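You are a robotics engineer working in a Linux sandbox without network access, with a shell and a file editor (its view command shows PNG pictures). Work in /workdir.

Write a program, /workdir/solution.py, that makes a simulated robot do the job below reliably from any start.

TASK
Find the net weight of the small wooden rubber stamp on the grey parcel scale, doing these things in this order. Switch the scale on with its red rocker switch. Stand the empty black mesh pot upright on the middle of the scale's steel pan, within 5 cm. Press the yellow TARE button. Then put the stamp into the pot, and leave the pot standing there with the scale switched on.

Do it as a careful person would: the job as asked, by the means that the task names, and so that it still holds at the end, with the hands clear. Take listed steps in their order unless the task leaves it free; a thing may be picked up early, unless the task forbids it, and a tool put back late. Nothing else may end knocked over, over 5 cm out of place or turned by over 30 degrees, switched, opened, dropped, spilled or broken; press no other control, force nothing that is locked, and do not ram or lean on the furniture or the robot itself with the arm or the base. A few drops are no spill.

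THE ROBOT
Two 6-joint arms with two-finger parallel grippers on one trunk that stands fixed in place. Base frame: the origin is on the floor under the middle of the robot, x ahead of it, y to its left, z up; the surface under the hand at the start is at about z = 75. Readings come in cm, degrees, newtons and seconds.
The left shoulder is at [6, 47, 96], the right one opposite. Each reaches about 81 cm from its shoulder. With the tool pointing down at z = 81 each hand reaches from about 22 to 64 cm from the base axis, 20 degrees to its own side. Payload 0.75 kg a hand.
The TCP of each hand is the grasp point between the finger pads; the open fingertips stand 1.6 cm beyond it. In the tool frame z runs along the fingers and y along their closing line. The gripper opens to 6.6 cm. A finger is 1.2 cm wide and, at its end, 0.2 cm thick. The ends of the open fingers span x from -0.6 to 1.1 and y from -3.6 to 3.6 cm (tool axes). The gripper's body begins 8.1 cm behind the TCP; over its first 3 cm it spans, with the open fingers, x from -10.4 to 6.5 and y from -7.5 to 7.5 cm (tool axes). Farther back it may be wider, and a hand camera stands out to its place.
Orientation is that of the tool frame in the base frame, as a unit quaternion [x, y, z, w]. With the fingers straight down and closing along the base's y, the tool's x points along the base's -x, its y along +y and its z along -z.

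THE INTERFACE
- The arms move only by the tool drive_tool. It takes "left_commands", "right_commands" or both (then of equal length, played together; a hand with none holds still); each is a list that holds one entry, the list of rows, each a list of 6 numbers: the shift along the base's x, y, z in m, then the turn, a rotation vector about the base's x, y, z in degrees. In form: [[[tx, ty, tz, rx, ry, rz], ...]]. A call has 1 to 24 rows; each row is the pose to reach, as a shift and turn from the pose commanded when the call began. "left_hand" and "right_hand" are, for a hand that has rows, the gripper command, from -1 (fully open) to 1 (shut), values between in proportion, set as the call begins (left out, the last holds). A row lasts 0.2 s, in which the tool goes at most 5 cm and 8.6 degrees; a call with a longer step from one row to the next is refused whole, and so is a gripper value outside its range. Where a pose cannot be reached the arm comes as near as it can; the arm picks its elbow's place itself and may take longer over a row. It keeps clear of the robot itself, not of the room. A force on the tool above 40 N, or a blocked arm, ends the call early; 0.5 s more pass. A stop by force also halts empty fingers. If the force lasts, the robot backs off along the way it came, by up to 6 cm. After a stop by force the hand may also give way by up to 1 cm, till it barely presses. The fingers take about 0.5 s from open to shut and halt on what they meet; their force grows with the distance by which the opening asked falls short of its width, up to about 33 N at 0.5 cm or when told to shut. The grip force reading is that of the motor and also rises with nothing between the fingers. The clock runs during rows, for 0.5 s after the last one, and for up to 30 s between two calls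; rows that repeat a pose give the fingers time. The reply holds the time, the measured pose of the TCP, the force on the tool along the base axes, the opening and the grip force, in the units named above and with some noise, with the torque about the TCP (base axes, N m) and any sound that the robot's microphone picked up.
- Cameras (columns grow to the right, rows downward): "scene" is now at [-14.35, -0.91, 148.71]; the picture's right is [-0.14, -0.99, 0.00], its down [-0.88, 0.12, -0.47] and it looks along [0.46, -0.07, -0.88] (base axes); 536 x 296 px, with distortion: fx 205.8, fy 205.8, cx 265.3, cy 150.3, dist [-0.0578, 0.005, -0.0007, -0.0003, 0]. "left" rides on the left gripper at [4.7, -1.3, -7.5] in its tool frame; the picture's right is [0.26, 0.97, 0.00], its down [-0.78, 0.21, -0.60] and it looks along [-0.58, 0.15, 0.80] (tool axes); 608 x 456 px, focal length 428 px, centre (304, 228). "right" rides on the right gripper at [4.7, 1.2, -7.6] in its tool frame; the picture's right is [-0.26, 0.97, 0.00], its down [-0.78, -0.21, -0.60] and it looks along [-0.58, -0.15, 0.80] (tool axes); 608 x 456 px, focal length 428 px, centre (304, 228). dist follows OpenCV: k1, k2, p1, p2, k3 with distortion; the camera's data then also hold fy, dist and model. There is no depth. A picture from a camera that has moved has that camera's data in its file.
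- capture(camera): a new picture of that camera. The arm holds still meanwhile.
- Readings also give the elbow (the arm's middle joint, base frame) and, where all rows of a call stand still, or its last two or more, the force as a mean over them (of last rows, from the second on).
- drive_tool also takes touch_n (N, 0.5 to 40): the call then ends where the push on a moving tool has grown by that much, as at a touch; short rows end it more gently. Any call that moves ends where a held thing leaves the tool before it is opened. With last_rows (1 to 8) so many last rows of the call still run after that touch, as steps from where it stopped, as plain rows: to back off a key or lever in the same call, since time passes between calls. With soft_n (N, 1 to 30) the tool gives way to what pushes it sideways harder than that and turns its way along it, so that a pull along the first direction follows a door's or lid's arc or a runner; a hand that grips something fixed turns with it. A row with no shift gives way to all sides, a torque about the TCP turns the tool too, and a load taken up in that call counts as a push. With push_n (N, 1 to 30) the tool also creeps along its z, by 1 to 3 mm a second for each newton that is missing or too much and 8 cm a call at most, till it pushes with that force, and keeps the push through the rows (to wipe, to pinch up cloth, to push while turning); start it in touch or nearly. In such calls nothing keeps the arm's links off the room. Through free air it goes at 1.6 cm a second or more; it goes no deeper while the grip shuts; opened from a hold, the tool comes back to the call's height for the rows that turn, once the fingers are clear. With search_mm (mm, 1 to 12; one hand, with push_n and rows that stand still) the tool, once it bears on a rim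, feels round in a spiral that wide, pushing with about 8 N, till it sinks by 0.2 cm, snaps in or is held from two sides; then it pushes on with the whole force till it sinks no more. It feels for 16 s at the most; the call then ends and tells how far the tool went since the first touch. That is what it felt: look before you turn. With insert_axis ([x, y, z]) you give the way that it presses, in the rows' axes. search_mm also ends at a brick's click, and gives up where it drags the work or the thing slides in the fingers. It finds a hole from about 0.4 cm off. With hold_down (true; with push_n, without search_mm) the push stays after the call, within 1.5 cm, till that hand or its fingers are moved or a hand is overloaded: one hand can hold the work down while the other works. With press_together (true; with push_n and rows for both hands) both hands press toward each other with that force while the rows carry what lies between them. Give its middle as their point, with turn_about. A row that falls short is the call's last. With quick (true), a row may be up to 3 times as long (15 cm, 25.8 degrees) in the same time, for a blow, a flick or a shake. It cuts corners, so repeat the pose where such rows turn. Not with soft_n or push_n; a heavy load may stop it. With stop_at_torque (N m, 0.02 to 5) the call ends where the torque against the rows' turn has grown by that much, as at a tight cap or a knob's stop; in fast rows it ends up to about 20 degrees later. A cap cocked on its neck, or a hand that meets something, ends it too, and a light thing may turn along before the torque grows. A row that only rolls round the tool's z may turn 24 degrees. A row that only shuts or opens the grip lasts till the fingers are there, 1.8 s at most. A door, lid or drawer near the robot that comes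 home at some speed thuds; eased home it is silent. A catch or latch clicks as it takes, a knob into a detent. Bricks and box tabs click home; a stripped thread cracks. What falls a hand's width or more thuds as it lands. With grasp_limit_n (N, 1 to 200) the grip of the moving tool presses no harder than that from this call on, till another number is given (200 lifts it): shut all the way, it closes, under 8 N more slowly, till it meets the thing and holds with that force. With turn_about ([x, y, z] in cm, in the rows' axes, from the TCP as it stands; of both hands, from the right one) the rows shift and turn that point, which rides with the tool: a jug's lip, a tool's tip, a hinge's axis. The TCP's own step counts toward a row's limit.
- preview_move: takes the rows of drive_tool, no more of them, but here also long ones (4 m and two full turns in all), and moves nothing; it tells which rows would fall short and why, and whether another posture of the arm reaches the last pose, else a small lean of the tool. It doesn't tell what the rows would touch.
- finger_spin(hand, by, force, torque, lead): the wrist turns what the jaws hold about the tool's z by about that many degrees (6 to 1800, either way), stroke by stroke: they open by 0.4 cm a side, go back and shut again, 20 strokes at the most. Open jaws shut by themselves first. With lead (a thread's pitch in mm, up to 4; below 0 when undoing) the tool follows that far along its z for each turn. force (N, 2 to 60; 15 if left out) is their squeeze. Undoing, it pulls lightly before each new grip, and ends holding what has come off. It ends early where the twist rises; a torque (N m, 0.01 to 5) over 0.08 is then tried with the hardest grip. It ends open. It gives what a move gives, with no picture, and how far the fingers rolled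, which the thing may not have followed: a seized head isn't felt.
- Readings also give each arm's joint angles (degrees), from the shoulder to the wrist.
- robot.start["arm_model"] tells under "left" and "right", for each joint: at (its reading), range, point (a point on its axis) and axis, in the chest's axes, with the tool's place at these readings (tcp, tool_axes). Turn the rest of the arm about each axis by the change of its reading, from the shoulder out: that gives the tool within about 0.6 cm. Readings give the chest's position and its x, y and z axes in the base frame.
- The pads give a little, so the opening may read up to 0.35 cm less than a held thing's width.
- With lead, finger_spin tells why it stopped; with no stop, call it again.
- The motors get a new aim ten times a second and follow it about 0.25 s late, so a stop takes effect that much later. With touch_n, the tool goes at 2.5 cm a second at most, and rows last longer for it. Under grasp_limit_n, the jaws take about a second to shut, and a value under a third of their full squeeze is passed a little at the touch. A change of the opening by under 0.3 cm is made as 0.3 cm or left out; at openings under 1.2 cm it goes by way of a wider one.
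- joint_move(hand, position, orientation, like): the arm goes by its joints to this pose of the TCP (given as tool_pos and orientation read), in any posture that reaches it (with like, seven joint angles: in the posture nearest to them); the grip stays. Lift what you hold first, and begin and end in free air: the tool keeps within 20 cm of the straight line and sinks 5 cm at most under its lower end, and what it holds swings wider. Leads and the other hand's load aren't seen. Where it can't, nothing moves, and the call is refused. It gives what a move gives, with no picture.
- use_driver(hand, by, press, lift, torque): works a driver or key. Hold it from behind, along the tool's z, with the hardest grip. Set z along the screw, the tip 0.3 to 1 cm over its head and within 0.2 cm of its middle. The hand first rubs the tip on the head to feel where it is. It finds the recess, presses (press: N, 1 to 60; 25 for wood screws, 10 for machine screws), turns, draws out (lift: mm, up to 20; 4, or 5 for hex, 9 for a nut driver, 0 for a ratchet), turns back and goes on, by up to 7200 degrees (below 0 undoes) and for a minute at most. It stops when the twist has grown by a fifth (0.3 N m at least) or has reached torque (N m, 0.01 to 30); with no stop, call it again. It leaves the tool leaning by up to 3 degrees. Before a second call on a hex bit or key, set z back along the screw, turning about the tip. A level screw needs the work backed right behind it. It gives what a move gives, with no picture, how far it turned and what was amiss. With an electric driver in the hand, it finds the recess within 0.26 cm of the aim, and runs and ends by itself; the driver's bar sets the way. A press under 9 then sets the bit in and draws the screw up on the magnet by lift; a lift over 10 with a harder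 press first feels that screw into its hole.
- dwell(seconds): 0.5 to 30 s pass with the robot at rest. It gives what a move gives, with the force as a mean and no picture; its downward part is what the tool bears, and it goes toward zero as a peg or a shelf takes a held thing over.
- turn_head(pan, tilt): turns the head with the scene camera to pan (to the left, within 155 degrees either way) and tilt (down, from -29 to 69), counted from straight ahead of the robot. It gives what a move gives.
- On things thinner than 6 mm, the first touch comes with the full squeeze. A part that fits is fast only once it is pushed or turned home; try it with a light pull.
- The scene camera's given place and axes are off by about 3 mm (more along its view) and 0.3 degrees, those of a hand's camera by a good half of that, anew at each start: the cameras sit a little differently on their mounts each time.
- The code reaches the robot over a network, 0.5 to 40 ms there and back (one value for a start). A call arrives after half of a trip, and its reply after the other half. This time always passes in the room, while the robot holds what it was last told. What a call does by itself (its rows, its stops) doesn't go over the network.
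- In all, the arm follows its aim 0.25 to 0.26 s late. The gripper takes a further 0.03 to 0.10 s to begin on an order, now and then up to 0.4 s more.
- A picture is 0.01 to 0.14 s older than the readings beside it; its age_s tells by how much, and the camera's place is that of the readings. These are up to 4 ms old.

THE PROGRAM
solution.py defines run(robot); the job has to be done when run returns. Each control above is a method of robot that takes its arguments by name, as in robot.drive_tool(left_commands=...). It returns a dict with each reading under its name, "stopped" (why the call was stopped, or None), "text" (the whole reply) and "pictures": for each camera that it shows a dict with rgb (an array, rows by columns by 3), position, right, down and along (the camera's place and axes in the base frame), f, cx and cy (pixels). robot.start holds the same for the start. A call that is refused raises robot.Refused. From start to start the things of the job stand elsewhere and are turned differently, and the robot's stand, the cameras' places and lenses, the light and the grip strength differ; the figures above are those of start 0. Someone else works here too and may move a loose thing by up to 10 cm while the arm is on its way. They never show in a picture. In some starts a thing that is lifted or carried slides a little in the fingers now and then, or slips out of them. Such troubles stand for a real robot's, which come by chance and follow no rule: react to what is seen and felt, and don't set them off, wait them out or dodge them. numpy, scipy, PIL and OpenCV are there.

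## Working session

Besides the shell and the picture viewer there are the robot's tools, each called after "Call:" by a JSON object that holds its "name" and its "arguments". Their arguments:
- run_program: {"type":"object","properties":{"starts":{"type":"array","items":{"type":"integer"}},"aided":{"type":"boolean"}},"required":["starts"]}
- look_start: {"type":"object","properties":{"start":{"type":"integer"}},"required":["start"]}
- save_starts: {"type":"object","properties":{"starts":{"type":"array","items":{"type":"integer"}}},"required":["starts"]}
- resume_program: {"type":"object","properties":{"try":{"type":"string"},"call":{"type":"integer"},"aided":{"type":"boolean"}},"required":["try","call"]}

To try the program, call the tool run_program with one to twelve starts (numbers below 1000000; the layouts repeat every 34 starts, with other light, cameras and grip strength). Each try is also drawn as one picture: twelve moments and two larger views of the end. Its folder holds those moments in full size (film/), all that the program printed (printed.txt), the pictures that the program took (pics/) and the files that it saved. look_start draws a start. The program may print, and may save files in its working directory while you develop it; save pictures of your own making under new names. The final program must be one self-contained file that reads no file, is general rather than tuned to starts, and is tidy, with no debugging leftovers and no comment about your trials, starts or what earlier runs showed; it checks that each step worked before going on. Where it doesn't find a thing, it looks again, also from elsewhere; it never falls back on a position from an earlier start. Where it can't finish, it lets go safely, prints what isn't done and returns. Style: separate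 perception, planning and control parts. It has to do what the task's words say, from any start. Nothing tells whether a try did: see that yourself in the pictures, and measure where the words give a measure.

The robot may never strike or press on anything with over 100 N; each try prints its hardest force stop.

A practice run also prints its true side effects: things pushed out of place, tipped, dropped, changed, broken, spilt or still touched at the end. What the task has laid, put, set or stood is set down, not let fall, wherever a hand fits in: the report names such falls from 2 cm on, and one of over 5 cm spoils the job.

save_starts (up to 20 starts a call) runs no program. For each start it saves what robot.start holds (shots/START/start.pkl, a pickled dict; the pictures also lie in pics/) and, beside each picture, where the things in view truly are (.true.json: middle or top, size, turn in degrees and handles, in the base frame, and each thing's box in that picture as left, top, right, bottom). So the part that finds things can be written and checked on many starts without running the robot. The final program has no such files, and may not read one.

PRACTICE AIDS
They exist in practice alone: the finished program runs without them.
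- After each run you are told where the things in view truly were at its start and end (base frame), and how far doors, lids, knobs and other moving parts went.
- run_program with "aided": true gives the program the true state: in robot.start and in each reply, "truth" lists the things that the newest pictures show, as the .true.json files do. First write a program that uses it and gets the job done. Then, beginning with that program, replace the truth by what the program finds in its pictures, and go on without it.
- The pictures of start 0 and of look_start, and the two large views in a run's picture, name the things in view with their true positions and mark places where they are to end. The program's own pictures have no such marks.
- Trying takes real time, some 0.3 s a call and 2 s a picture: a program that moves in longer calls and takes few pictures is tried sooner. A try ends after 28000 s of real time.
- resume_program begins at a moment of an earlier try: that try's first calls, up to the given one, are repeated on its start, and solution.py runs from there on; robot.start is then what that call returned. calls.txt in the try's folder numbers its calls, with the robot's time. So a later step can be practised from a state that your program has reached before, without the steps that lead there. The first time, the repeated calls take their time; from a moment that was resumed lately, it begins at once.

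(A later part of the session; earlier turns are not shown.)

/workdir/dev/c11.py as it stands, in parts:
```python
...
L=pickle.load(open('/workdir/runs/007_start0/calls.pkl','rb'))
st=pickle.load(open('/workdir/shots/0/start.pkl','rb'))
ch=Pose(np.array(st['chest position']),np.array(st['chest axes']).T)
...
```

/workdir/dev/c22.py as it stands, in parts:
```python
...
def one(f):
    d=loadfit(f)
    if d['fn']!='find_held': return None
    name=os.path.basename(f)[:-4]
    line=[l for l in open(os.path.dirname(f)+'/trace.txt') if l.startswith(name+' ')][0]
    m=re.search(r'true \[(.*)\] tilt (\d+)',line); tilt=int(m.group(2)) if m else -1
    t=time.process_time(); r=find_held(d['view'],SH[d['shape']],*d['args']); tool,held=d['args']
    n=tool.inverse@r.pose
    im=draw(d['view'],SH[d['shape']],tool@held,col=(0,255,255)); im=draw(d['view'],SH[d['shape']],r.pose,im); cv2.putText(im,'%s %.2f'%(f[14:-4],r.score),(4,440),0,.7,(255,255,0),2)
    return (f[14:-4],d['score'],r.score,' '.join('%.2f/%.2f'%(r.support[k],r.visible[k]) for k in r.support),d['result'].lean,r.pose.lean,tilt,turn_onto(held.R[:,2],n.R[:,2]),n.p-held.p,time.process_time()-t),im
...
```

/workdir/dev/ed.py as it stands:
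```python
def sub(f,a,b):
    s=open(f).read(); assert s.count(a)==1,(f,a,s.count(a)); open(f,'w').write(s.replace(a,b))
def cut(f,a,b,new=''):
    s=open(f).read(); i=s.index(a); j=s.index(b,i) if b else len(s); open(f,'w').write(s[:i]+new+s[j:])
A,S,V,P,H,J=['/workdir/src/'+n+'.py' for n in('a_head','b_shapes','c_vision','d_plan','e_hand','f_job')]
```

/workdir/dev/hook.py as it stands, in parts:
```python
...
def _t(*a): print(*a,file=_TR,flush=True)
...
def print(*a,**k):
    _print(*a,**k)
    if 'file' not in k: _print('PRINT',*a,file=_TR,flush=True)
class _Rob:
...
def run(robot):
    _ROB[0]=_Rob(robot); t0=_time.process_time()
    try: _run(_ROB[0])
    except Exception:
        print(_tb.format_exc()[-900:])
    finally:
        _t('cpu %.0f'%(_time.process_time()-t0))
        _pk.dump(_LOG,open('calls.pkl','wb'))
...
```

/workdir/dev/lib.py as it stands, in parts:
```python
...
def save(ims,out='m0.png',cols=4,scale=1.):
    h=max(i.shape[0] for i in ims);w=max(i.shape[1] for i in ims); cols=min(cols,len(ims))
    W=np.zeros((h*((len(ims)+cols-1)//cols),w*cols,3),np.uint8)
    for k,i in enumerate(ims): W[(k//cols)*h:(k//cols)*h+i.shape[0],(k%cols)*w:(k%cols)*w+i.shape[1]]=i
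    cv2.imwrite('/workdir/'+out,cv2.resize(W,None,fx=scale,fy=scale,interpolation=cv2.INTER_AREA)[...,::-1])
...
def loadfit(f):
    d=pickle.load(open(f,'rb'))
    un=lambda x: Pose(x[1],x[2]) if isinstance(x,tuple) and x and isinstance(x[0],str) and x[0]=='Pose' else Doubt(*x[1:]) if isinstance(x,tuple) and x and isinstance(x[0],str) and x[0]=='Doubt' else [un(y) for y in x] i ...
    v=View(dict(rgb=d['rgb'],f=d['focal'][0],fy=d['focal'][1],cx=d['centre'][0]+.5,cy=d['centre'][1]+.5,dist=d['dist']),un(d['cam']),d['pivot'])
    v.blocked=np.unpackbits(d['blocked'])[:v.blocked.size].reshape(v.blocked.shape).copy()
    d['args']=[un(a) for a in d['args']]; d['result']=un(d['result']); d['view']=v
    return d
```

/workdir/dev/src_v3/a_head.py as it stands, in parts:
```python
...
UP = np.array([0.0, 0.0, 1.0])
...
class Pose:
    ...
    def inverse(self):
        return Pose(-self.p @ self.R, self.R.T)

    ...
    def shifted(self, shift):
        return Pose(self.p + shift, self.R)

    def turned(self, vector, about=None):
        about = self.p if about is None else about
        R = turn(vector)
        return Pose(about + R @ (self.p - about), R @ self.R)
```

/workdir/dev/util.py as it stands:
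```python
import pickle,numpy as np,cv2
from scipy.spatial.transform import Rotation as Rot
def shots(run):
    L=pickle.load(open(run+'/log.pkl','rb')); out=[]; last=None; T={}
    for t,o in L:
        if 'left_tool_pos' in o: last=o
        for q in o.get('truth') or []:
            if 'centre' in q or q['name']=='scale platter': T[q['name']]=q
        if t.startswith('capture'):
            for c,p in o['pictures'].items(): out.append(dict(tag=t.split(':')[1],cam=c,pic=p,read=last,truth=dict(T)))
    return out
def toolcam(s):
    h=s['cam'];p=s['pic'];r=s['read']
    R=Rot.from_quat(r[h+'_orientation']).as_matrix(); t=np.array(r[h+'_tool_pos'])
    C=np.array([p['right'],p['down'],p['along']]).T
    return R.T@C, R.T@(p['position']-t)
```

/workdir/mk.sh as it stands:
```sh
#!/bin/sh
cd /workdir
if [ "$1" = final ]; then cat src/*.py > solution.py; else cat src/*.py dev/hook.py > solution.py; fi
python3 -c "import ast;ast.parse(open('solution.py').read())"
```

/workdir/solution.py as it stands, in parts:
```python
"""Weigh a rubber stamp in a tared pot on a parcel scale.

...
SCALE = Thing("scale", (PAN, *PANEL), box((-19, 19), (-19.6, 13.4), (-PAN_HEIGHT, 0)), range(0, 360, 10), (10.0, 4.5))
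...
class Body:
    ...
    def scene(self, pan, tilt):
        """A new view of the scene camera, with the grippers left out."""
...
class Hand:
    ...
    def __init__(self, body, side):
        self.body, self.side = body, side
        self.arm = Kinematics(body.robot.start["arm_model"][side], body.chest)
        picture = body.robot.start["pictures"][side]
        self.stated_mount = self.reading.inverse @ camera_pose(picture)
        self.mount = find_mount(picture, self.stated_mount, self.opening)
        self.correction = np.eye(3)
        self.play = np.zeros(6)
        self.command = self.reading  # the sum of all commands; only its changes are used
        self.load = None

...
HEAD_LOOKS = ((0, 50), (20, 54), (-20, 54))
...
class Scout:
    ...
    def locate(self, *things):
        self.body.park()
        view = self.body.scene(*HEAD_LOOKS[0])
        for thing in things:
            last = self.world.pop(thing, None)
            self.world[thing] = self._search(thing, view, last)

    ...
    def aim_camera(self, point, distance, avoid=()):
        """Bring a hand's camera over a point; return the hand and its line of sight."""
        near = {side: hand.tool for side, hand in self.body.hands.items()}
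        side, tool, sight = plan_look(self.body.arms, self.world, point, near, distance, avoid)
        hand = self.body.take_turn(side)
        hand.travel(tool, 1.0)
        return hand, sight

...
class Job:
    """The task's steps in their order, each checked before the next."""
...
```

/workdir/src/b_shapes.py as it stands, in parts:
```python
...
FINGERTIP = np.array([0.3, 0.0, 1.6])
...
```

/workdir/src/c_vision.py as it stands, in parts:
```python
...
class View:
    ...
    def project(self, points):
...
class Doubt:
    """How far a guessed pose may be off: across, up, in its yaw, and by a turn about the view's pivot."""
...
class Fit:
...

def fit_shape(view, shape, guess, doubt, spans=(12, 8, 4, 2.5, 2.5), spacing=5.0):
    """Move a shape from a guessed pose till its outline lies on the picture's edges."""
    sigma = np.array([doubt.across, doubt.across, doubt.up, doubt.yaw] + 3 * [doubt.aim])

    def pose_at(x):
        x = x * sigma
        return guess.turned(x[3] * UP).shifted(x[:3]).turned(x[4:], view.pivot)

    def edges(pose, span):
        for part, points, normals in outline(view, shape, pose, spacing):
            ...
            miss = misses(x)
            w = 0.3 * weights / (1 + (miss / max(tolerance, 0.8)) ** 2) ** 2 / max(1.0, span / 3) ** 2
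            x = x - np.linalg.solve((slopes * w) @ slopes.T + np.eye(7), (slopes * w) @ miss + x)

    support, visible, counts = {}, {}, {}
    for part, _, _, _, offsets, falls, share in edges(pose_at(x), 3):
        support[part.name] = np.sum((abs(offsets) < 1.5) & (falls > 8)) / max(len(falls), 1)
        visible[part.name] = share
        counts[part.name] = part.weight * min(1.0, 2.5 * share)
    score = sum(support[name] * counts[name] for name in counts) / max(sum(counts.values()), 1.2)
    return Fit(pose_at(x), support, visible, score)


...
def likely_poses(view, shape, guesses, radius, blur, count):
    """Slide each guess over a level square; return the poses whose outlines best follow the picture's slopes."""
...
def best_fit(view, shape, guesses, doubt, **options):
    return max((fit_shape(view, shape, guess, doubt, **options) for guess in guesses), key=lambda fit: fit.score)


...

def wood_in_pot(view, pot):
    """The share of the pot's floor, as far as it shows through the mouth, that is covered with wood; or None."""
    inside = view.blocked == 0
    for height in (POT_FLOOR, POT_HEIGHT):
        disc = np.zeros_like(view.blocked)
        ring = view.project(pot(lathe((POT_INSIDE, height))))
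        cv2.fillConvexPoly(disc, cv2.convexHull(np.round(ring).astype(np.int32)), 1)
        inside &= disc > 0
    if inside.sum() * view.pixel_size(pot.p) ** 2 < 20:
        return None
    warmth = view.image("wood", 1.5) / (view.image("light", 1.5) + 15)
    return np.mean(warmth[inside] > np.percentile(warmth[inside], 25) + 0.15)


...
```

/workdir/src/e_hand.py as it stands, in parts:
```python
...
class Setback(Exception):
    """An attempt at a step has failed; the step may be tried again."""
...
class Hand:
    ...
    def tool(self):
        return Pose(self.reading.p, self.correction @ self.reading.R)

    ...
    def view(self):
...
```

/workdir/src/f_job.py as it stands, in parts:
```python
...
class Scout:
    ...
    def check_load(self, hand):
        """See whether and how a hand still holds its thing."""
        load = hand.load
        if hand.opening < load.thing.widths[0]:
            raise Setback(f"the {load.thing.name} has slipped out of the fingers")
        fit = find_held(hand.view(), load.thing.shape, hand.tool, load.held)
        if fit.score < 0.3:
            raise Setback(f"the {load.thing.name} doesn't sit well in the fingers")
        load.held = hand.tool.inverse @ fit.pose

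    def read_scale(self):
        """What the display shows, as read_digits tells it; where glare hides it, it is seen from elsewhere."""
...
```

View /workdir/m0.png

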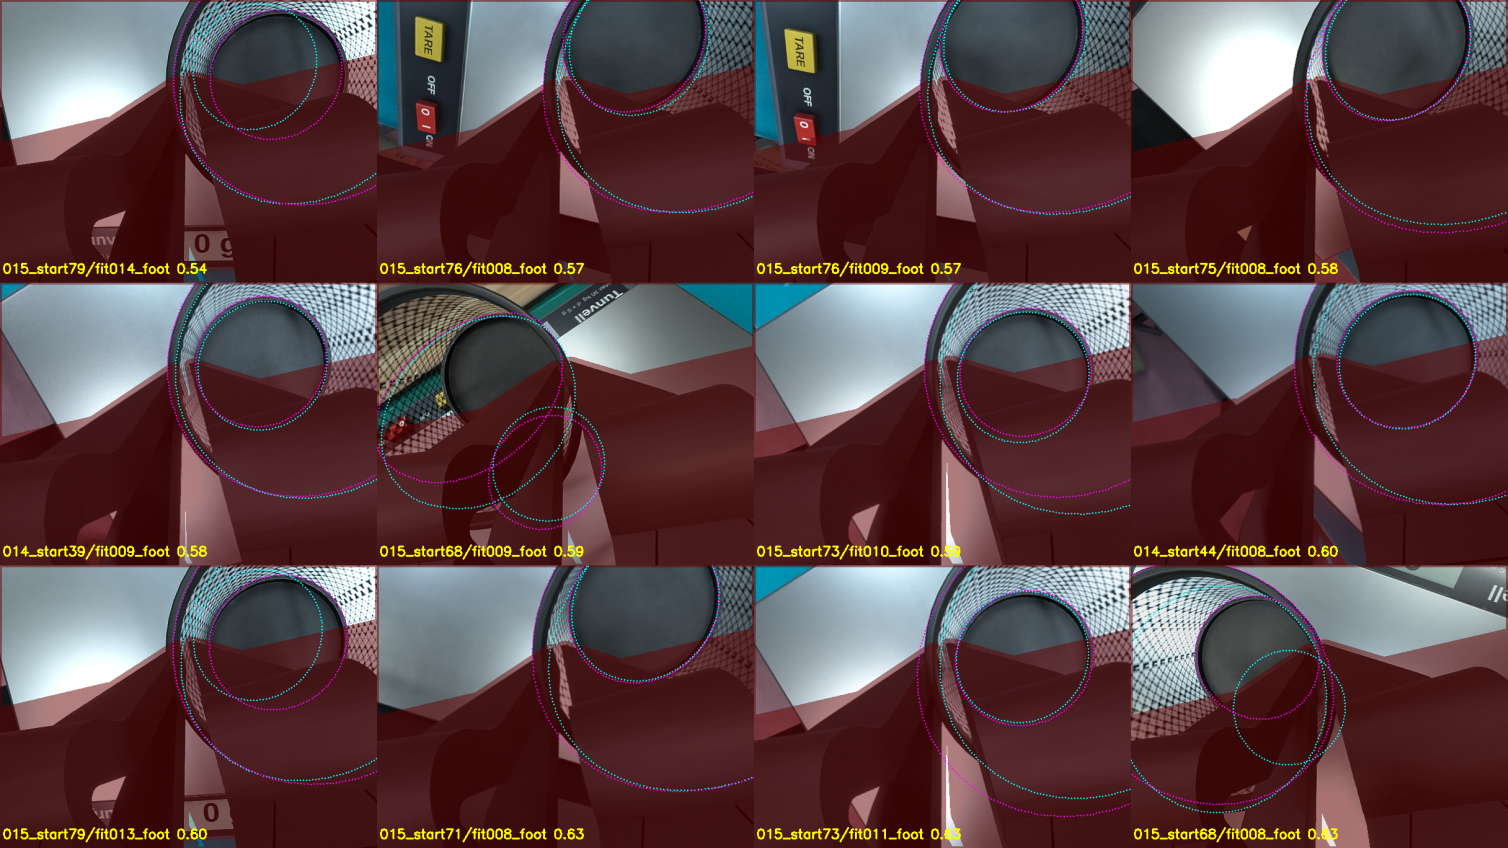

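```bash
cd /workdir/dev && cat > try_held.py <<'E'
def find_held(view, shape, tool, held):
    """A thing in the fingers, which may have shifted, swung about the fingertips or slid down."""
    expected, closing = tool @ held, tool.R[:, 1]
    guesses = [expected.turned(swing * closing + lean * np.cross(closing, UP), tool(FINGERTIP / 2)).shifted(-drop * UP)
               for swing, lean, drop in product(range(-21, 22, 7), (0, -5, 5), (0.0, 0.8))]
    starts = [expected] + likely_poses(view, shape, guesses, 1.0, 3.5, 6)
    return best_fit(view, shape, starts, Doubt(0.3, 0.3, 3.0, 4.0), enough=0.07)
E
python3 - <<'E'
from ed import *
sub(V,'def fit_shape(view, shape, guess, doubt, spans=(12, 8, 4, 2.5, 2.5), spacing=5.0):\n    """Move a shape from a guessed pose till its outline lies on the picture\'s edges."""','''def fit_shape(view, shape, guess, doubt, spans=(12, 8, 4, 2.5, 2.5), spacing=5.0, enough=0.4):
    """Move a shape from a guessed pose till its outline lies on the picture's edges.

    A part counts in full toward the score where the share `enough` of its outline is in view."""''')
sub(V,'min(1.0, 2.5 * share)','min(1.0, share / enough)')
E
export OMP_NUM_THREADS=1 OPENBLAS_NUM_THREADS=1 && python3 c22.py foot 014 015 | cut -c5-135 | awk '{print}' | sed 's/_foot//; s/turned//; s/moved//'
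```

```text
start38/fit007 0.71 -> 1.00 1.00/0.10 1.00/0.51 lean  3.4 ->  2.0 true  2  [-1.87  1.05 -0.83]  [ 0.49 -0.02  0.15]
start38/fit008 0.60 -> 0.91 1.00/0.09 0.78/0.52 lean  1.1 ->  2.1 true  5  [-1.36 -0.64 -0.51]  [ 0.29 -0.09 -0.11]
start38/fit009 0.59 -> 0.88 1.00/0.09 0.72/0.51 lean  0.5 ->  3.1 true  6  [-1.56 -2.6  -0.57]  [-0.04 -0.07 -0.13]
start39/fit007 0.77 -> 1.00 1.00/0.10 1.00/0.41 lean  1.6 ->  0.4 true  0  [-0.44  0.29 -0.25]  [ 0.15 -0.26  0.14]
start39/fit008 0.69 -> 0.87 1.00/0.10 0.68/0.50 lean  3.1 ->  4.3 true  2  [-1.92  4.75 -0.99]  [0.71 0.13 1.08] t 
start39/fit009 0.55 -> 0.86 1.00/0.10 0.65/0.50 lean  1.6 ->  0.8 true  2  [-0.65  0.73 -0.29]  [ 0.31 -0.08 -0.02]
start42/fit009 0.46 -> 0.98 1.00/0.09 0.95/0.38 lean  9.4 ->  6.2 true  6  [-4.24  4.4  -0.91]  [1.3  0.39 0.03] t 
start42/fit010 0.50 -> 0.97 1.00/0.08 0.93/0.36 lean  1.2 ->  4.3 true  6  [-0.33 -4.7   0.17]  [ 0.23 -0.12 -0.18]
start42/fit011 0.47 -> 0.97 1.00/0.08 0.93/0.37 lean  0.9 ->  4.8 true  6  [ 0.98 -4.35  0.34]  [ 0.23 -0.16 -0.4 ]
start43/fit007 0.70 -> 0.94 0.99/0.31 0.87/0.40 lean  1.4 ->  1.3 true  1  [ 0.45 -0.38  0.23]  [0.12 0.23 0.08] t 
start43/fit008 0.70 -> 0.89 0.97/0.31 0.76/0.42 lean  1.2 ->  1.7 true  4  [1.42 0.5  0.69]  [ 0.1  -0.09  0.44] t 
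start43/fit009 0.82 -> 0.88 0.99/0.31 0.73/0.43 lean  0.7 ->  1.7 true  5  [ 0.69 -0.83  0.32]  [ 0.16  0.14 -0.48]
start44/fit007 0.65 -> 1.00 1.00/0.09 1.00/0.45 lean  2.8 ->  5.4 true  5  [-5.31  0.58 -2.72]  [ 0.58  0.59 -0.16]
start44/fit008 0.51 -> 0.89 1.00/0.08 0.73/0.45 lean  3.2 ->  2.9 true  3  [-2.42 -0.62 -1.05]  [ 0.27 -0.07 -0.23]
start44/fit009 0.52 -> 0.95 1.00/0.08 0.89/0.45 lean  1.5 ->  3.2 true  6  [-2.58 -2.34 -0.98]  [ 0.08  0.05 -0.46]
start47/fit007 0.65 -> 1.00 1.00/0.10 1.00/0.43 lean  5.2 ->  0.9 true  2  [-0.34  1.3  -0.19]  [ 0.55 -0.16  0.41]
start47/fit008 0.52 -> 0.88 1.00/0.10 0.71/0.45 lean 14.0 ->  9.8 true  8  [ 0.39 -2.59  0.19]  [ 0.14 -0.06  0.1 ]
start47/fit009 0.52 -> 0.90 1.00/0.10 0.76/0.45 lean 13.7 ->  9.3 true  7  [ 0.25 -4.52  0.12]  [0.01 0.08 0.1 ] t 
start49/fit007 0.69 -> 0.95 1.00/0.29 0.87/0.39 lean  0.9 ->  0.8 true  0  [0.68 0.2  0.38]  [0.22 0.17 0.06] t 0.3
start49/fit008 0.77 -> 0.89 0.99/0.30 0.74/0.41 lean  7.3 ->  7.2 true  5  [1.82 0.64 0.99]  [ 0.09 -0.17  0.35] t 
start49/fit009 0.79 -> 0.90 1.00/0.31 0.75/0.41 lean  6.5 ->  6.3 true  4  [ 0.35 -0.33  0.18]  [-0.04 -0.17  0.22]
start68/fit007 0.33 -> 0.86 0.95/0.16 0.72/0.55 lean 20.0 ->  6.2 true  6  [5.95 1.92 2.29]  [ 0.94 -0.67 -0.09] t 
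start68/fit008 0.60 -> 0.73 0.84/0.17 0.58/0.57 lean 20.7 -> 23.8 true 23  [ 6.23 22.1   4.88]  [ 3.65 -0.99  1.04]
start68/fit009 0.47 -> 0.59 0.70/0.45 0.00/0.00 lean  2.5 ->  8.5 true 46  [-0.48 -8.34 -0.29]  [-0.16 -0.28 -0.53]
start68/fit013 0.43 -> 0.86 1.00/0.27 0.65/0.49 lean 16.1 ->  6.6 true  6  [-5.97  2.15 -3.06]  [0.99 0.67 0.1 ] t 
start68/fit014 0.45 -> 0.86 1.00/0.27 0.66/0.50 lean  0.5 -> 16.3 true 16  [ -6.88 -14.91  -1.01]  [-1.26  0.75 -0.
start68/fit015 0.45 -> 0.88 1.00/0.28 0.70/0.50 lean  2.0 -> 15.9 true 16  [ -6.6  -14.65  -0.94]  [-1.24  0.79 -0.
start69/fit007 0.53 -> 0.81 0.82/0.36 0.80/0.44 lean  8.3 ->  0.8 true  2  [0.17 0.82 0.1 ]  [0.29 0.46 0.25] t 0.3
start69/fit008 0.57 -> 0.75 0.96/0.37 0.44/0.47 lean 10.9 -> 11.7 true  9  [ 0.45 11.9   0.33]  [1.54 0.18 1.28] t 
start69/fit009 0.85 -> 0.86 0.99/0.37 0.67/0.45 lean  1.8 ->  1.8 true  0  [ 0.47 -0.78  0.24]  [-0.02  0.03  0.24]
start70/fit007 0.63 -> 0.69 0.50/0.09 0.96/0.38 lean  0.4 ->  0.4 true  2  [-0.22  0.53 -0.05]  [ 0.24  0.04 -0.18]
start70/fit008 0.63 -> 0.95 1.00/0.10 0.89/0.38 lean  0.4 ->  2.9 true  3  [-2.74 -0.69 -0.54]  [-0.02  0.08  0.22]
start70/fit009 0.61 -> 0.95 1.00/0.09 0.88/0.36 lean  0.4 ->  1.6 true  3  [-0.75 -1.11 -0.13]  [ 0.   -0.02  0.01]
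start71/fit007 0.57 -> 1.00 1.00/0.09 1.00/0.33 lean  3.8 ->  5.2 true  5  [-4.88  1.1  -1.06]  [ 0.79  0.48 -0.14]
start71/fit008 0.66 -> 1.00 1.00/0.08 1.00/0.31 lean  2.1 ->  2.3 true  5  [-0.62 -2.42  0.01]  [ 0.11 -0.17 -0.28]
start71/fit009 0.62 -> 1.00 1.00/0.08 1.00/0.32 lean  1.5 ->  0.6 true  3  [ 0.27 -0.18  0.06]  [ 0.26 -0.15 -0.33]
start72/fit007 0.70 -> 1.00 1.00/0.09 1.00/0.46 lean  5.8 ->  2.8 true  3  [-2.46  1.18 -1.27]  [0.69 0.04 0.16] t 
start72/fit008 0.54 -> 0.90 1.00/0.09 0.75/0.47 lean  0.8 ->  3.6 true  6  [-0.88 -2.89 -0.28]  [ 0.33 -0.02 -0.37]
start72/fit009 0.50 -> 0.96 1.00/0.08 0.90/0.48 lean  1.1 ->  4.0 true  7  [-1.15 -4.02 -0.34]  [ 0.2   0.1  -0.55]
start73/fit009 0.65 -> 1.00 1.00/0.09 1.00/0.40 lean  2.6 ->  1.7 true  2  [-1.34 -0.12 -0.77]  [ 0.25 -0.22  0.13]
start73/fit010 0.54 -> 0.93 1.00/0.09 0.84/0.41 lean  1.2 ->  2.9 true  5  [-2.37 -0.57 -1.25]  [ 0.29  0.04 -0.24]
start73/fit011 0.53 -> 0.87 1.00/0.09 0.68/0.43 lean  0.6 ->  4.8 true  6  [-3.47 -2.29 -1.75]  [-0.1   0.17  0.43]
start74/fit007 0.67 -> 1.00 1.00/0.07 1.00/0.44 lean  8.4 ->  5.6 true  5  [-0.24  5.77 -0.14]  [ 1.1  -0.03  0.6 ]
start74/fit008 0.57 -> 0.98 1.00/0.08 0.94/0.40 lean  4.1 ->  3.2 true  7  [ 0.11 -5.49 -0.02]  [-0.43 -0.2  -0.23]
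start74/fit009 0.55 -> 0.87 1.00/0.08 0.68/0.41 lean  4.8 ->  2.9 true  6  [-0.95 -4.52 -0.49]  [-0.02  0.01 -0.11]
start75/fit007 0.59 -> 1.00 1.00/0.09 1.00/0.35 lean  0.8 ->  3.3 true  3  [-3.5   0.66 -0.77]  [0.51 0.25 0.04] t 
start75/fit008 0.58 -> 0.76 0.61/0.08 0.98/0.34 lean  1.3 ->  1.3 true  3  [1.08 0.77 0.19]  [ 0.2  -0.19 -0.35] t 
start75/fit009 0.55 -> 0.98 1.00/0.08 0.96/0.34 lean  3.8 ->  2.3 true  4  [-1.82 -1.54 -0.32]  [-0.02  0.02  0.05]
start76/fit007 0.62 -> 1.00 1.00/0.09 1.00/0.36 lean  1.3 ->  2.6 true  2  [-2.19  0.9  -0.47]  [0.75 0.09 0.14] t 
start76/fit008 0.56 -> 0.90 1.00/0.08 0.76/0.34 lean  1.9 ->  1.9 true  0  [-0.7   1.85 -0.11]  [ 0.36 -0.07 -0.15]
start76/fit009 0.56 -> 0.90 1.00/0.09 0.76/0.35 lean  0.2 ->  0.8 true  2  [ 0.32 -0.65  0.05]  [ 0.05 -0.23  0.02]
start77/fit007 0.53 -> 0.93 1.00/0.29 0.82/0.46 lean  3.1 ->  1.2 true  1  [-0.31 -0.15 -0.14]  [0.18 0.41 0.41] t 
start77/fit008 0.69 -> 0.87 1.00/0.29 0.67/0.49 lean  0.7 ->  2.4 true  5  [1.58 0.03 0.65]  [ 0.18 -0.1   0.42] t 
start77/fit009 0.72 -> 0.86 0.99/0.29 0.68/0.49 lean  0.7 ->  1.8 true  5  [ 1.44 -0.75  0.59]  [-0.08 -0.05  0.33]
start78/fit007 0.67 -> 1.00 1.00/0.09 1.00/0.50 lean  4.8 ->  3.7 true  3  [-3.57  1.78 -1.79]  [0.61 0.37 0.37] t 
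start78/fit008 0.54 -> 0.89 1.00/0.08 0.73/0.50 lean  3.9 ->  1.9 true  4  [-0.63 -2.56 -0.18]  [ 0.26 -0.05 -0.1 ]
start78/fit009 0.68 -> 0.95 0.96/0.08 0.93/0.49 lean  0.7 ->  2.3 true  5  [-0.52 -4.   -0.12]  [ 0.09 -0.03 -0.56]
start79/fit012 0.40 -> 1.00 1.00/0.09 1.00/0.45 lean  9.4 ->  5.8 true  6  [-5.33  0.34 -2.72]  [ 0.59  0.61 -0.09]
start79/fit013 0.37 -> 0.90 1.00/0.08 0.75/0.46 lean  6.1 ->  9.3 true 10  [-6.22 -6.95 -2.2 ]  [-0.43  0.99 -0.8 ]
start79/fit014 0.37 -> 0.83 1.00/0.09 0.60/0.47 lean  5.7 -> 10.3 true 11  [-6.6  -7.85 -2.1 ]  [-0.47  1.09 -0.84]
```

```bash
cd /workdir/dev && rm try_held.py && python3 - <<'E'
from ed import *
cut(V,'def find_held(','def wood_in_pot','''def find_held(view, shape, tool, held):
    """A thing in the fingers, which may have shifted, swung about the fingertips or slid down; or None."""
    expected, closing = tool @ held, tool.R[:, 1]
    for swings in (range(-14, 15, 7), range(-49, 50, 7)):
        guesses = [expected.turned(swing * closing + lean * np.cross(closing, UP), tool(FINGERTIP / 2)).shifted(-drop * UP)
                   for swing, lean, drop in product(swings, (0, -5, 5), (0.0, 0.8))]
        starts = [expected] + likely_poses(view, shape, guesses, 1.0, 3.5, 6)
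        fit = best_fit(view, shape, starts, Doubt(0.3, 0.3, 3.0, 4.0), enough=0.07)
        if fit.score > 0.65 and min(fit.support.values()) > 0.35:
            return fit
    return None


''')
sub(J,'''        if fit.score < 0.3:
            raise Setback(f"the {load.thing.name} doesn't sit well in the fingers")
        load.held = hand.tool.inverse @ fit.pose
''','''        if fit:
            load.held = hand.tool.inverse @ fit.pose
''')
sub('/workdir/dev/c22.py',"    n=tool.inverse@r.pose\n","    r=r or Fit(tool@held,{},{},0.)\n    n=tool.inverse@r.pose\n")
E
export OMP_NUM_THREADS=1 OPENBLAS_NUM_THREADS=1 && python3 c22.py knob 015 | cut -c5-135 | sed 's/_knob//; s/turned//; s/moved//'
```

```text
start68/fit022 0.84 -> 0.85 0.93/0.70 0.76/0.66 lean  0.5 ->  0.5 true  0  [-0.45 -0.36 -0.09]  [-0.07 -0.06 -0.02]
start68/fit023 0.75 -> 0.75 0.72/0.69 0.78/0.65 lean  1.1 ->  1.1 true  1  [-0.19 -1.04 -0.03]  [-0.09  0.01 -0.05]
start68/fit025 0.76 -> 0.76 0.72/0.69 0.80/0.66 lean  0.2 ->  0.2 true  0  [-0.11  0.34 -0.03]  [0.03 0.05 0.04] t 
start68/fit027 0.85 -> 0.85 0.90/0.70 0.80/0.66 lean  0.7 ->  0.7 true  3  [0.21 0.48 0.04]  [ 0.06 -0.02 -0.01] t 
start68/fit030 0.73 -> 0.73 0.88/0.69 0.59/0.65 lean  0.6 ->  0.6 true  2  [ 0.46 -0.16  0.1 ]  [ 0.02 -0.06 -0.07]
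start69/fit016 0.91 -> 0.91 0.96/0.70 0.86/0.65 lean  2.0 ->  2.0 true  2  [-1.46  0.74 -0.38]  [ 0.09  0.04 -0.12]
start69/fit017 0.91 -> 0.91 0.96/0.70 0.86/0.65 lean  0.7 ->  0.7 true  2  [ 0.07 -0.15  0.02]  [-0.02 -0.04 -0.02]
start69/fit019 0.84 -> 0.84 0.93/0.70 0.75/0.65 lean  0.5 ->  0.5 true  2  [-0.04  0.26 -0.02]  [ 0.01  0.02 -0.01]
start69/fit021 0.83 -> 0.83 0.93/0.70 0.73/0.65 lean  0.1 ->  0.1 true  2  [ 0.05 -0.04  0.01]  [0.01 0.   0.04] t 
start69/fit024 0.83 -> 0.83 0.93/0.70 0.72/0.64 lean  0.2 ->  0.2 true  1  [-0.11 -0.1  -0.03]  [-0.    0.   -0.01]
start70/fit016 0.86 -> 0.86 0.87/0.52 0.85/0.64 lean  1.6 ->  1.6 true  1  [-0.8  -0.44 -0.31]  [ 0.08  0.05 -0.22]
start70/fit017 0.74 -> 0.78 0.89/0.49 0.67/0.64 lean  0.6 ->  0.5 true  4  [-0.22 -0.4  -0.08]  [-0.06  0.04 -0.  ]
start70/fit019 0.84 -> 0.84 0.90/0.53 0.78/0.65 lean  1.1 ->  1.1 true  2  [0.91 0.9  0.35]  [-0.03 -0.04  0.16] t 
start70/fit021 0.80 -> 0.80 0.85/0.55 0.75/0.65 lean  0.2 ->  0.2 true  1  [0.15 0.07 0.06]  [-0.01  0.01  0.01] t 
start70/fit024 0.81 -> 0.81 0.89/0.52 0.73/0.66 lean  0.3 ->  0.3 true  1  [-0.33 -0.17 -0.13]  [-0.02  0.    0.02]
start71/fit016 0.75 -> 0.76 0.82/0.80 0.71/0.72 lean  0.2 ->  2.0 true  1  [1.92 1.47 0.88]  [ 0.21 -0.11 -0.  ] t 
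start71/fit017 0.76 -> 0.79 0.92/0.80 0.66/0.72 lean  0.5 ->  2.3 true  3  [1.67 0.68 0.74]  [-0.05 -0.08  0.05] t 
start71/fit019 0.74 -> 0.75 0.94/0.76 0.57/0.66 lean  0.4 ->  0.4 true  1  [ 0.05 -0.31  0.02]  [-0.    0.06 -0.05]
start71/fit021 0.76 -> 0.76 0.94/0.76 0.58/0.65 lean  0.4 ->  0.4 true  1  [-0.01 -0.05 -0.  ]  [ 0.   -0.   -0.01]
start71/fit024 0.80 -> 0.80 0.93/0.78 0.68/0.66 lean  2.7 ->  2.7 true  2  [-0.11  0.4  -0.05]  [-0.   -0.01  0.06]
start72/fit016 0.91 -> 0.92 0.96/0.69 0.88/0.65 lean  0.1 ->  0.1 true  0  [0.1  0.17 0.03]  [ 0.09 -0.07 -0.01] t 
start72/fit017 0.96 -> 0.96 0.96/0.68 0.96/0.65 lean  0.4 ->  0.4 true  0  [-0.19 -0.44 -0.05]  [-0.03  0.03 -0.04]
start72/fit019 0.89 -> 0.89 0.93/0.69 0.84/0.65 lean  0.5 ->  0.5 true  1  [0.18 0.22 0.05]  [-0.03  0.    0.01] t 
start72/fit021 0.89 -> 0.89 0.93/0.69 0.84/0.65 lean  0.1 ->  0.1 true  1  [0.1  0.03 0.03]  [ 0.04 -0.01  0.05] t 
start72/fit024 0.91 -> 0.91 0.93/0.69 0.88/0.65 lean  0.1 ->  0.1 true  1  [-0.11 -0.07 -0.03]  [-0.    0.02 -0.05]
start73/fit019 0.84 -> 0.84 0.96/0.97 0.71/0.69 lean  1.1 ->  1.1 true  2  [-0.31 -0.52 -0.18]  [ 0.    0.05 -0.18]
start73/fit020 0.86 -> 0.87 0.92/1.00 0.82/0.68 lean  0.7 ->  0.7 true  4  [-0.14  0.09 -0.08]  [-0.03 -0.03  0.1 ]
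start73/fit022 0.85 -> 0.87 0.89/1.00 0.84/0.68 lean  0.8 ->  0.8 true  1  [-0.05 -0.16 -0.03]  [-0.    0.04  0.  ]
start73/fit024 0.81 -> 0.81 0.89/1.00 0.72/0.68 lean  0.5 ->  0.5 true  2  [ 0.04 -0.05  0.03]  [ 0.01 -0.03 -0.04]
start73/fit027 0.88 -> 0.88 0.89/1.00 0.86/0.68 lean  0.4 ->  0.4 true  1  [-0.11 -0.01 -0.07]  [-0.04 -0.01  0.  ]
start74/fit016 0.84 -> 0.84 0.82/0.56 0.86/0.67 lean  0.6 ->  0.6 true  1  [-0.06  0.55 -0.05]  [0.04 0.02 0.12] t 
start74/fit017 0.87 -> 0.88 0.94/0.53 0.82/0.67 lean  1.3 ->  1.3 true  2  [ 0.22 -0.13  0.16]  [ 0.04 -0.04 -0.07]
start74/fit019 0.74 -> 0.74 0.85/0.51 0.62/0.72 lean  3.5 ->  3.5 true  5  [ 1.28 -1.15  0.91]  [-0.01 -0.03 -0.01]
start74/fit021 0.73 -> 0.73 0.88/0.48 0.58/0.72 lean  5.7 ->  5.7 true  7  [ 0.3  -0.4   0.21]  [-0.02 -0.06 -0.02]
start74/fit024 0.89 -> 0.89 0.97/0.53 0.80/0.67 lean  5.3 ->  5.3 true  5  [-1.69  1.57 -1.21]  [0.03 0.12 0.05] t 
start75/fit016 0.81 -> 0.81 0.95/0.71 0.67/0.70 lean  0.9 ->  0.9 true  2  [ 0.27 -0.6   0.14]  [-0.   -0.02  0.02]
start75/fit017 0.81 -> 0.81 0.91/0.72 0.72/0.69 lean  0.9 ->  0.9 true  3  [-0.19  0.11 -0.1 ]  [-0.03  0.01  0.02]
start75/fit019 0.87 -> 0.87 0.94/0.72 0.79/0.69 lean  0.2 ->  0.2 true  1  [-0.08  0.15 -0.04]  [ 0.01 -0.   -0.04]
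start75/fit021 0.85 -> 0.85 0.94/0.72 0.75/0.69 lean  0.4 ->  0.4 true  1  [0.01 0.01 0.01]  [ 0. -0. -0.] t 0.3
start75/fit024 0.88 -> 0.89 0.93/0.72 0.85/0.69 lean  0.2 ->  0.2 true  1  [ 0.11 -0.2   0.06]  [-0.02  0.02  0.04]
start76/fit016 0.81 -> 0.81 0.86/0.30 0.77/0.70 lean  0.4 ->  0.4 true  1  [0.32 0.81 0.17]  [-0.06  0.06  0.16] t 
start76/fit017 0.71 -> 0.75 0.89/0.26 0.61/0.65 lean  0.9 ->  1.1 true  0  [-1.08  0.1  -0.53]  [ 0.08 -0.09 -0.08]
start76/fit019 0.75 -> 0.75 0.71/0.30 0.78/0.69 lean  0.2 ->  0.2 true  1  [-0.09  0.09 -0.04]  [-0.01  0.02 -0.02]
start76/fit021 0.74 -> 0.74 0.71/0.30 0.76/0.69 lean  0.1 ->  0.1 true  1  [-0.13  0.08 -0.06]  [ 0.01  0.06 -0.01]
start76/fit024 0.76 -> 0.76 0.76/0.30 0.76/0.69 lean  0.3 ->  0.3 true  1  [ 0.2  -0.15  0.1 ]  [-0.01 -0.04  0.  ]
start77/fit016 0.83 -> 0.83 0.97/0.90 0.70/0.68 lean  1.0 ->  1.0 true  1  [0.7  0.08 0.31]  [ 0.05 -0.02 -0.11] t 
start77/fit017 0.82 -> 0.82 0.96/0.96 0.68/0.65 lean  1.6 ->  1.6 true  1  [-1.23 -0.17 -0.55]  [-0.03  0.08  0.09]
start77/fit019 0.82 -> 0.82 0.93/0.96 0.71/0.66 lean  0.3 ->  0.3 true  1  [ 0.4  -0.24  0.18]  [-0.02 -0.03 -0.01]
start77/fit021 0.83 -> 0.83 0.96/0.96 0.70/0.65 lean  0.4 ->  0.4 true  1  [-0.48 -0.18 -0.22]  [ 0.01  0.02 -0.04]
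start77/fit024 0.79 -> 0.79 0.92/0.96 0.67/0.66 lean  0.4 ->  0.4 true  1  [0.33 0.28 0.15]  [-0.02  0.02  0.04] t 
start78/fit016 0.88 -> 0.89 0.97/0.90 0.81/0.63 lean  1.0 ->  0.9 true  0  [ 0.7  -0.41  0.31]  [-0.   -0.1  -0.04]
start78/fit017 0.74 -> 0.78 0.92/0.83 0.63/0.72 lean  0.7 ->  3.2 true  2  [1.62 1.7  0.73]  [-0.06 -0.01  0.11] t 
start78/fit019 0.74 -> 0.73 0.90/0.89 0.55/0.64 lean  0.3 ->  0.3 true  2  [0.03 0.07 0.01]  [ 0.04  0.02 -0.1 ] t 
start78/fit021 0.77 -> 0.78 0.94/0.89 0.63/0.64 lean  0.7 ->  0.7 true  2  [-0.01  0.22 -0.01]  [ 0.06  0.02 -0.04]
start78/fit024 0.78 -> 0.73 0.93/0.90 0.53/0.65 lean  1.7 ->  1.7 true  1  [-0.17  0.75 -0.07]  [-0.01 -0.07  0.11]
start79/fit021 0.80 -> 0.81 0.87/0.33 0.74/0.64 lean  1.1 ->  1.1 true  1  [ 0.12 -0.3   0.06]  [-0.01 -0.14 -0.05]
```

View /workdir/m0.png

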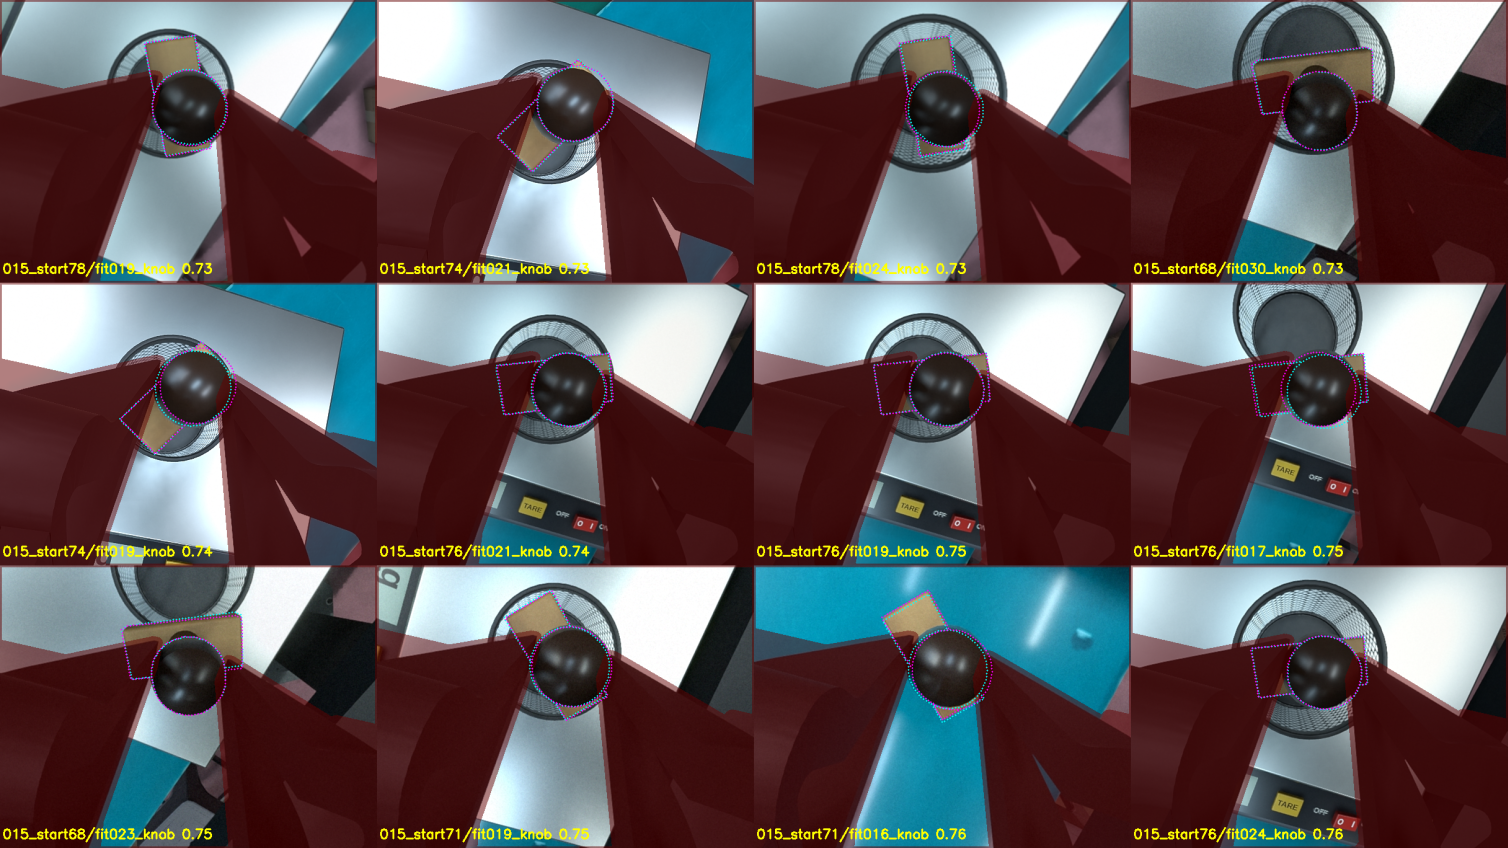

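```bash
cd /workdir && python3 - <<'E'
import pickle
d=pickle.load(open('shots/0/start.pkl','rb')); print([k for k in d]); 
L=pickle.load(open('runs/014_start41/calls.pkl','rb'))
print([k for k in L[63][2]])
for n in (70,71,72):
    for t in L[n][2].get('truth') or []:
        if t['name'] in('pen pot','parcel scale'): print(n,t)
L=pickle.load(open('runs/015_start79/calls.pkl','rb'))
for n in range(149,len(L)):
    for t in L[n][2].get('truth') or []:
        if 'stamp' in t['name']: print(n,t)
s=open('dev/hook.py').read()
import numpy as np
am={k:{a:(np.array(b).tolist() if not isinstance(b,str) else b) for a,b in v.items()} if isinstance(v,dict) else v for k,v in d['arm_model'].items()}
s=s.replace("    _ROB[0]=_Rob(robot); t0","    _ROB[0]=_Rob(robot); _resume(_ROB[0]); t0")
s+='''
_AM=%r
def _resume(r):
    if 'left' in r.start.get('pictures',{}) and 'right' in r.start['pictures'] and 'arm_model' in r.start and r.start['time']<1: return
    r.drive_tool(left_commands=[[[0.]*6]*5],right_commands=[[[0.]*6]*5],left_hand=-1,right_hand=-1)
    pics={c:r.capture(camera=c)['pictures'][c] for c in('left','right')}
    o=r.capture(camera='scene'); pics['scene']=o['pictures']['scene']
    r.start={**r.start,**o,'pictures':pics}; r.start.setdefault('arm_model',_AM)
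'''%am
open('dev/hook.py','w').write(s)
E
cat > dev/x1.py <<'E'
def _run(robot):
    job=Job(robot); body=job.body; scout=job.scout
    scout.locate(SCALE)
    for look in HEAD_LOOKS:
        v=body.scene(*look); _dump(v,'scene')
    for name in ('pen pot','rubber stamp'):
        tr=robot.truth[name]; _t(tr)
        if tr['tilt']<30: continue
        c=np.array(tr['centre']); sights=[]
        for dist in (33,22,22,22):
            hand,s=scout.aim_camera(c,dist,sights if dist<30 else ()); sights.append(s)
            _dump(hand.view(),name[-3:])
_K=[0]
def _dump(view,tag):
    _K[0]+=1; pl=lambda x:('Pose',x.p,x.R)
    _pk.dump(dict(fn='view',rgb=view.rgb.astype(np.uint8),blocked=np.packbits(view.blocked),cam=pl(view.camera),pivot=view.pivot,focal=view.focal,centre=view.centre,dist=view.distortion,args=[],result=None,truth=dict(_ROB[0].truth)),open('view%03d_%s.pkl'%(_K[0],tag),'wb'))
E
./mk.sh; cat dev/x1.py >> solution.py
```

```text
['stopped', 'text', 'time', 'left_tool_pos', 'left_orientation', 'left_wrist_force', 'left_wrist_torque', 'left_opening', 'left_grasp_force', 'left_joint angles', 'left_elbow', 'right_tool_pos', 'right_orientation', 'right_wrist_force', 'right_wrist_torque', 'right_opening', 'right_grasp_force', 'right_joint angles', 'right_elbow', 'chest position', 'chest axes', 'head pan, tilt', 'pictures', 'arm_model']
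['stopped', 'text', 'time', 'left_tool_pos', 'left_orientation', 'left_wrist_force', 'left_mean force', 'left_wrist_torque', 'left_opening', 'left_grasp_force', 'left_joint angles', 'left_elbow', 'right_tool_pos', 'right_orientation', 'right_wrist_force', 'right_mean force', 'right_wrist_torque', 'right_opening', 'right_grasp_force', 'right_joint angles', 'right_elbow', "right joints allow a turn about the tool's z of", 'chest position', 'chest axes', 'head pan, tilt', 'stopped in row 7 (right hand)', 'truth', 'pictures']
70 {'name': 'pen pot', 'centre': [46.7, -25.2, 79.0], 'size': [8.0, 8.0, 9.8], 'yaw': 16.0, 'tilt': 90, 'foot_top_z': [73.4, 84.6]}
70 {'name': 'pen pot', 'top': [48.0, -29.5, 79.0], 'size': [5.5, 5.5], 'yaw': 16.0}
71 {'name': 'pen pot', 'centre': [46.7, -25.2, 79.0], 'size': [8.0, 8.0, 9.8], 'yaw': 16.0, 'tilt': 90, 'foot_top_z': [73.4, 84.6]}
71 {'name': 'pen pot', 'top': [48.0, -29.5, 79.0], 'size': [5.5, 5.5], 'yaw': 16.0}
72 {'name': 'pen pot', 'centre': [46.7, -25.2, 79.0], 'size': [8.0, 8.0, 9.8], 'yaw': 16.0, 'tilt': 90, 'foot_top_z': [73.4, 84.6]}
72 {'name': 'pen pot', 'top': [48.0, -29.5, 79.0], 'size': [5.5, 5.5], 'yaw': 16.0}
149 {'name': 'rubber stamp', 'centre': [48.3, 28.6, 76.4], 'size': [6.0, 2.8, 7.5], 'yaw': -113.0, 'tilt': 89, 'foot_top_z': [74.9, 77.8]}
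150 {'name': 'rubber stamp', 'centre': [48.3, 28.6, 76.4], 'size': [6.0, 2.8, 7.5], 'yaw': -113.0, 'tilt': 89, 'foot_top_z': [74.9, 77.8]}
151 {'name': 'rubber stamp', 'centre': [48.3, 28.6, 76.4], 'size': [6.0, 2.8, 7.5], 'yaw': -113.0, 'tilt': 89, 'foot_top_z': [74.9, 77.8]}
152 {'name': 'rubber stamp', 'centre': [48.3, 28.6, 76.4], 'size': [6.0, 2.8, 7.5], 'yaw': -113.0, 'tilt': 89, 'foot_top_z': [74.9, 77.8]}
153 {'name': 'rubber stamp', 'centre': [48.3, 28.6, 76.4], 'size': [6.0, 2.8, 7.5], 'yaw': -113.0, 'tilt': 89, 'foot_top_z': [74.9, 77.8]}
154 {'name': 'rubber stamp', 'centre': [48.3, 28.6, 76.4], 'size': [6.0, 2.8, 7.5], 'yaw': -113.0, 'tilt': 89, 'foot_top_z': [74.9, 77.8]}
155 {'name': 'rubber stamp', 'centre': [48.3, 28.6, 76.4], 'size': [6.0, 2.8, 7.5], 'yaw': -113.0, 'tilt': 89, 'foot_top_z': [74.9, 77.8]}
```

Call:
{"name": "resume_program", "arguments": {"try": "014_start41", "call": 70, "aided": true}}

```text
start 41: the program ran to its end; ended at 145 s after 23 calls; force stops 0; side effects: pen pot tipped; picture: runs/016_start41/film.png
truly, at the start (base frame, cm): scale switch middle [29.9, 11.1, 79.5], turned to -8.0 degrees (shut -8.0, open 8.0); pen pot middle [57.2, -31.2, 79.9], turned -174.0 degrees; scale platter top [44.2, -3.9, 80.8], turned -174.0 degrees; tare button middle [36.3, 11.8, 79.5], slid to -0.0 (shut 0.0, open 0.3); rubber stamp middle [53.2, 29.4, 78.7], turned 112.0 degrees; parcel scale middle [43.9, -0.9, 77.9], turned -174.0 degrees
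truly, at the end (base frame, cm): scale switch middle [29.8, 11.1, 79.5], turned to 8.0 degrees (shut -8.0, open 8.0); pen pot middle [46.7, -25.2, 79.0], turned 16.0 degrees; scale platter top [44.2, -3.9, 80.8], turned -174.0 degrees; tare button middle [36.3, 11.8, 79.5], slid to -0.0 (shut 0.0, open 0.3); rubber stamp middle [53.2, 29.4, 78.7], turned 112.0 degrees; pen pot top [48.0, -29.5, 79.0], turned 16.0 degrees; parcel scale middle [43.9, -0.9, 77.9], turned -174.0 degrees; sleeve offcut middle [66.3, -35.6, 74.5], turned -90.0 degrees; sleeve offcut middle [68.5, -35.9, 74.7], turned -90.0 degrees; marker pen middle [45.0, 50.0, 75.9], turned -90.0 degrees; sleeve offcut middle [67.1, -49.4, 74.7], turned -90.0 degrees; sleeve offcut middle [63.2, -54.8, 75.0], turned -89.0 degrees; sleeve offcut middle [60.5, -61.0, 75.1], turned -90.0 degrees
truly, parts that move: scale switch turns from -8 (shut) to 8 (open) degrees: -8 at the start, -8 to 8 on the way, 8 at the end; tare button slides from 0 (shut) to 3 (open) mm: -0 at the start, -0 to -0 on the way, -0 at the end; tape hub turns from 0 (shut) to 360 (open) degrees: 0 at the start, 0 to 0 on the way, 0 at the end; pressure roller turns from 0 (shut) to 360 (open) degrees: 0 at the start, 0 to 0 on the way, 0 at the end
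```

Call:
{"name": "resume_program", "arguments": {"try": "015_start79", "call": 156, "aided": true}}

```text
start 79: the program ran to its end; ended at 274 s after 23 calls; force stops 0; side effects: none; picture: runs/017_start79/film.png
truly, at the start (base frame, cm): scale switch middle [55.1, -13.5, 79.5], turned to -8.0 degrees (shut -8.0, open 8.0); pen pot middle [51.0, -36.0, 79.9], turned 98.0 degrees; scale platter top [46.2, 5.2, 80.8], turned -12.0 degrees; tare button middle [48.8, -12.1, 79.5], slid to -0.0 (shut 0.0, open 0.3); rubber stamp middle [59.5, 33.7, 78.7], turned -104.0 degrees; pen pot top [51.0, -36.0, 75.4], turned 98.0 degrees; parcel scale middle [45.6, 2.3, 77.9], turned -12.0 degrees; sleeve offcut middle [66.3, -35.6, 74.5], turned -90.0 degrees
truly, at the end (base frame, cm): scale switch middle [55.2, -13.5, 79.5], turned to 8.0 degrees (shut -8.0, open 8.0); pen pot middle [46.5, 3.9, 85.7], turned 151.0 degrees; tare button middle [48.8, -12.1, 79.5], slid to -0.0 (shut 0.0, open 0.3); rubber stamp middle [48.3, 28.6, 76.4], turned -113.0 degrees; sleeve snippet middle [60.8, 28.6, 75.1], turned -90.0 degrees; marker pen middle [45.0, 50.0, 75.9], turned -90.0 degrees; parcel scale middle [45.6, 2.3, 77.9], turned -12.0 degrees; sleeve offcut middle [70.4, 47.7, 75.6], turned -90.0 degrees; crumpled tape scrap middle [69.7, 51.8, 75.8], turned -112.0 degrees
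truly, parts that move: scale switch turns from -8 (shut) to 8 (open) degrees: -8 at the start, -8 to 8 on the way, 8 at the end; tare button slides from 0 (shut) to 3 (open) mm: -0 at the start, -0 to 2.7 on the way, -0 at the end; pressure roller turns from 0 (shut) to 360 (open) degrees: 0 at the start, 0 to 0 on the way, 0 at the end; tape hub turns from 0 (shut) to 360 (open) degrees: 0 at the start, 0 to 0 on the way, 0 at the end; tape brake turns from 0 (shut) to 7 (open) degrees: -0 at the start, -0 to -0 on the way, -0 at the end; short carton flap turns from 0 (shut) to 120 (open) degrees: 120 at the start, 120 to 120 on the way, 120 at the end
```

```bash
cd /workdir/dev && cat > c23.py <<'E'
from lib import *
import glob
ims=[]
for r in ('016_start41','017_start79'):
    for f in sorted(glob.glob(f'/workdir/runs/{r}/view*.pkl')):
        d=loadfit(f); v=d['view']; tr=d['truth']['pen pot' if '41' in r else 'rubber stamp']
        im=v.rgb.astype(np.uint8)
        if 'scene' in f:
            u=v.project(np.array(tr['centre'])).astype(int); im=cv2.resize(im[max(0,u[1]-30):u[1]+30,max(0,u[0]-40):u[0]+40],(608,456),interpolation=cv2.INTER_CUBIC)
            if '003' in f: continue
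        ims.append(im)
save(ims,cols=4,scale=.62)
E
python3 c23.py
```

```text
(no output)
```

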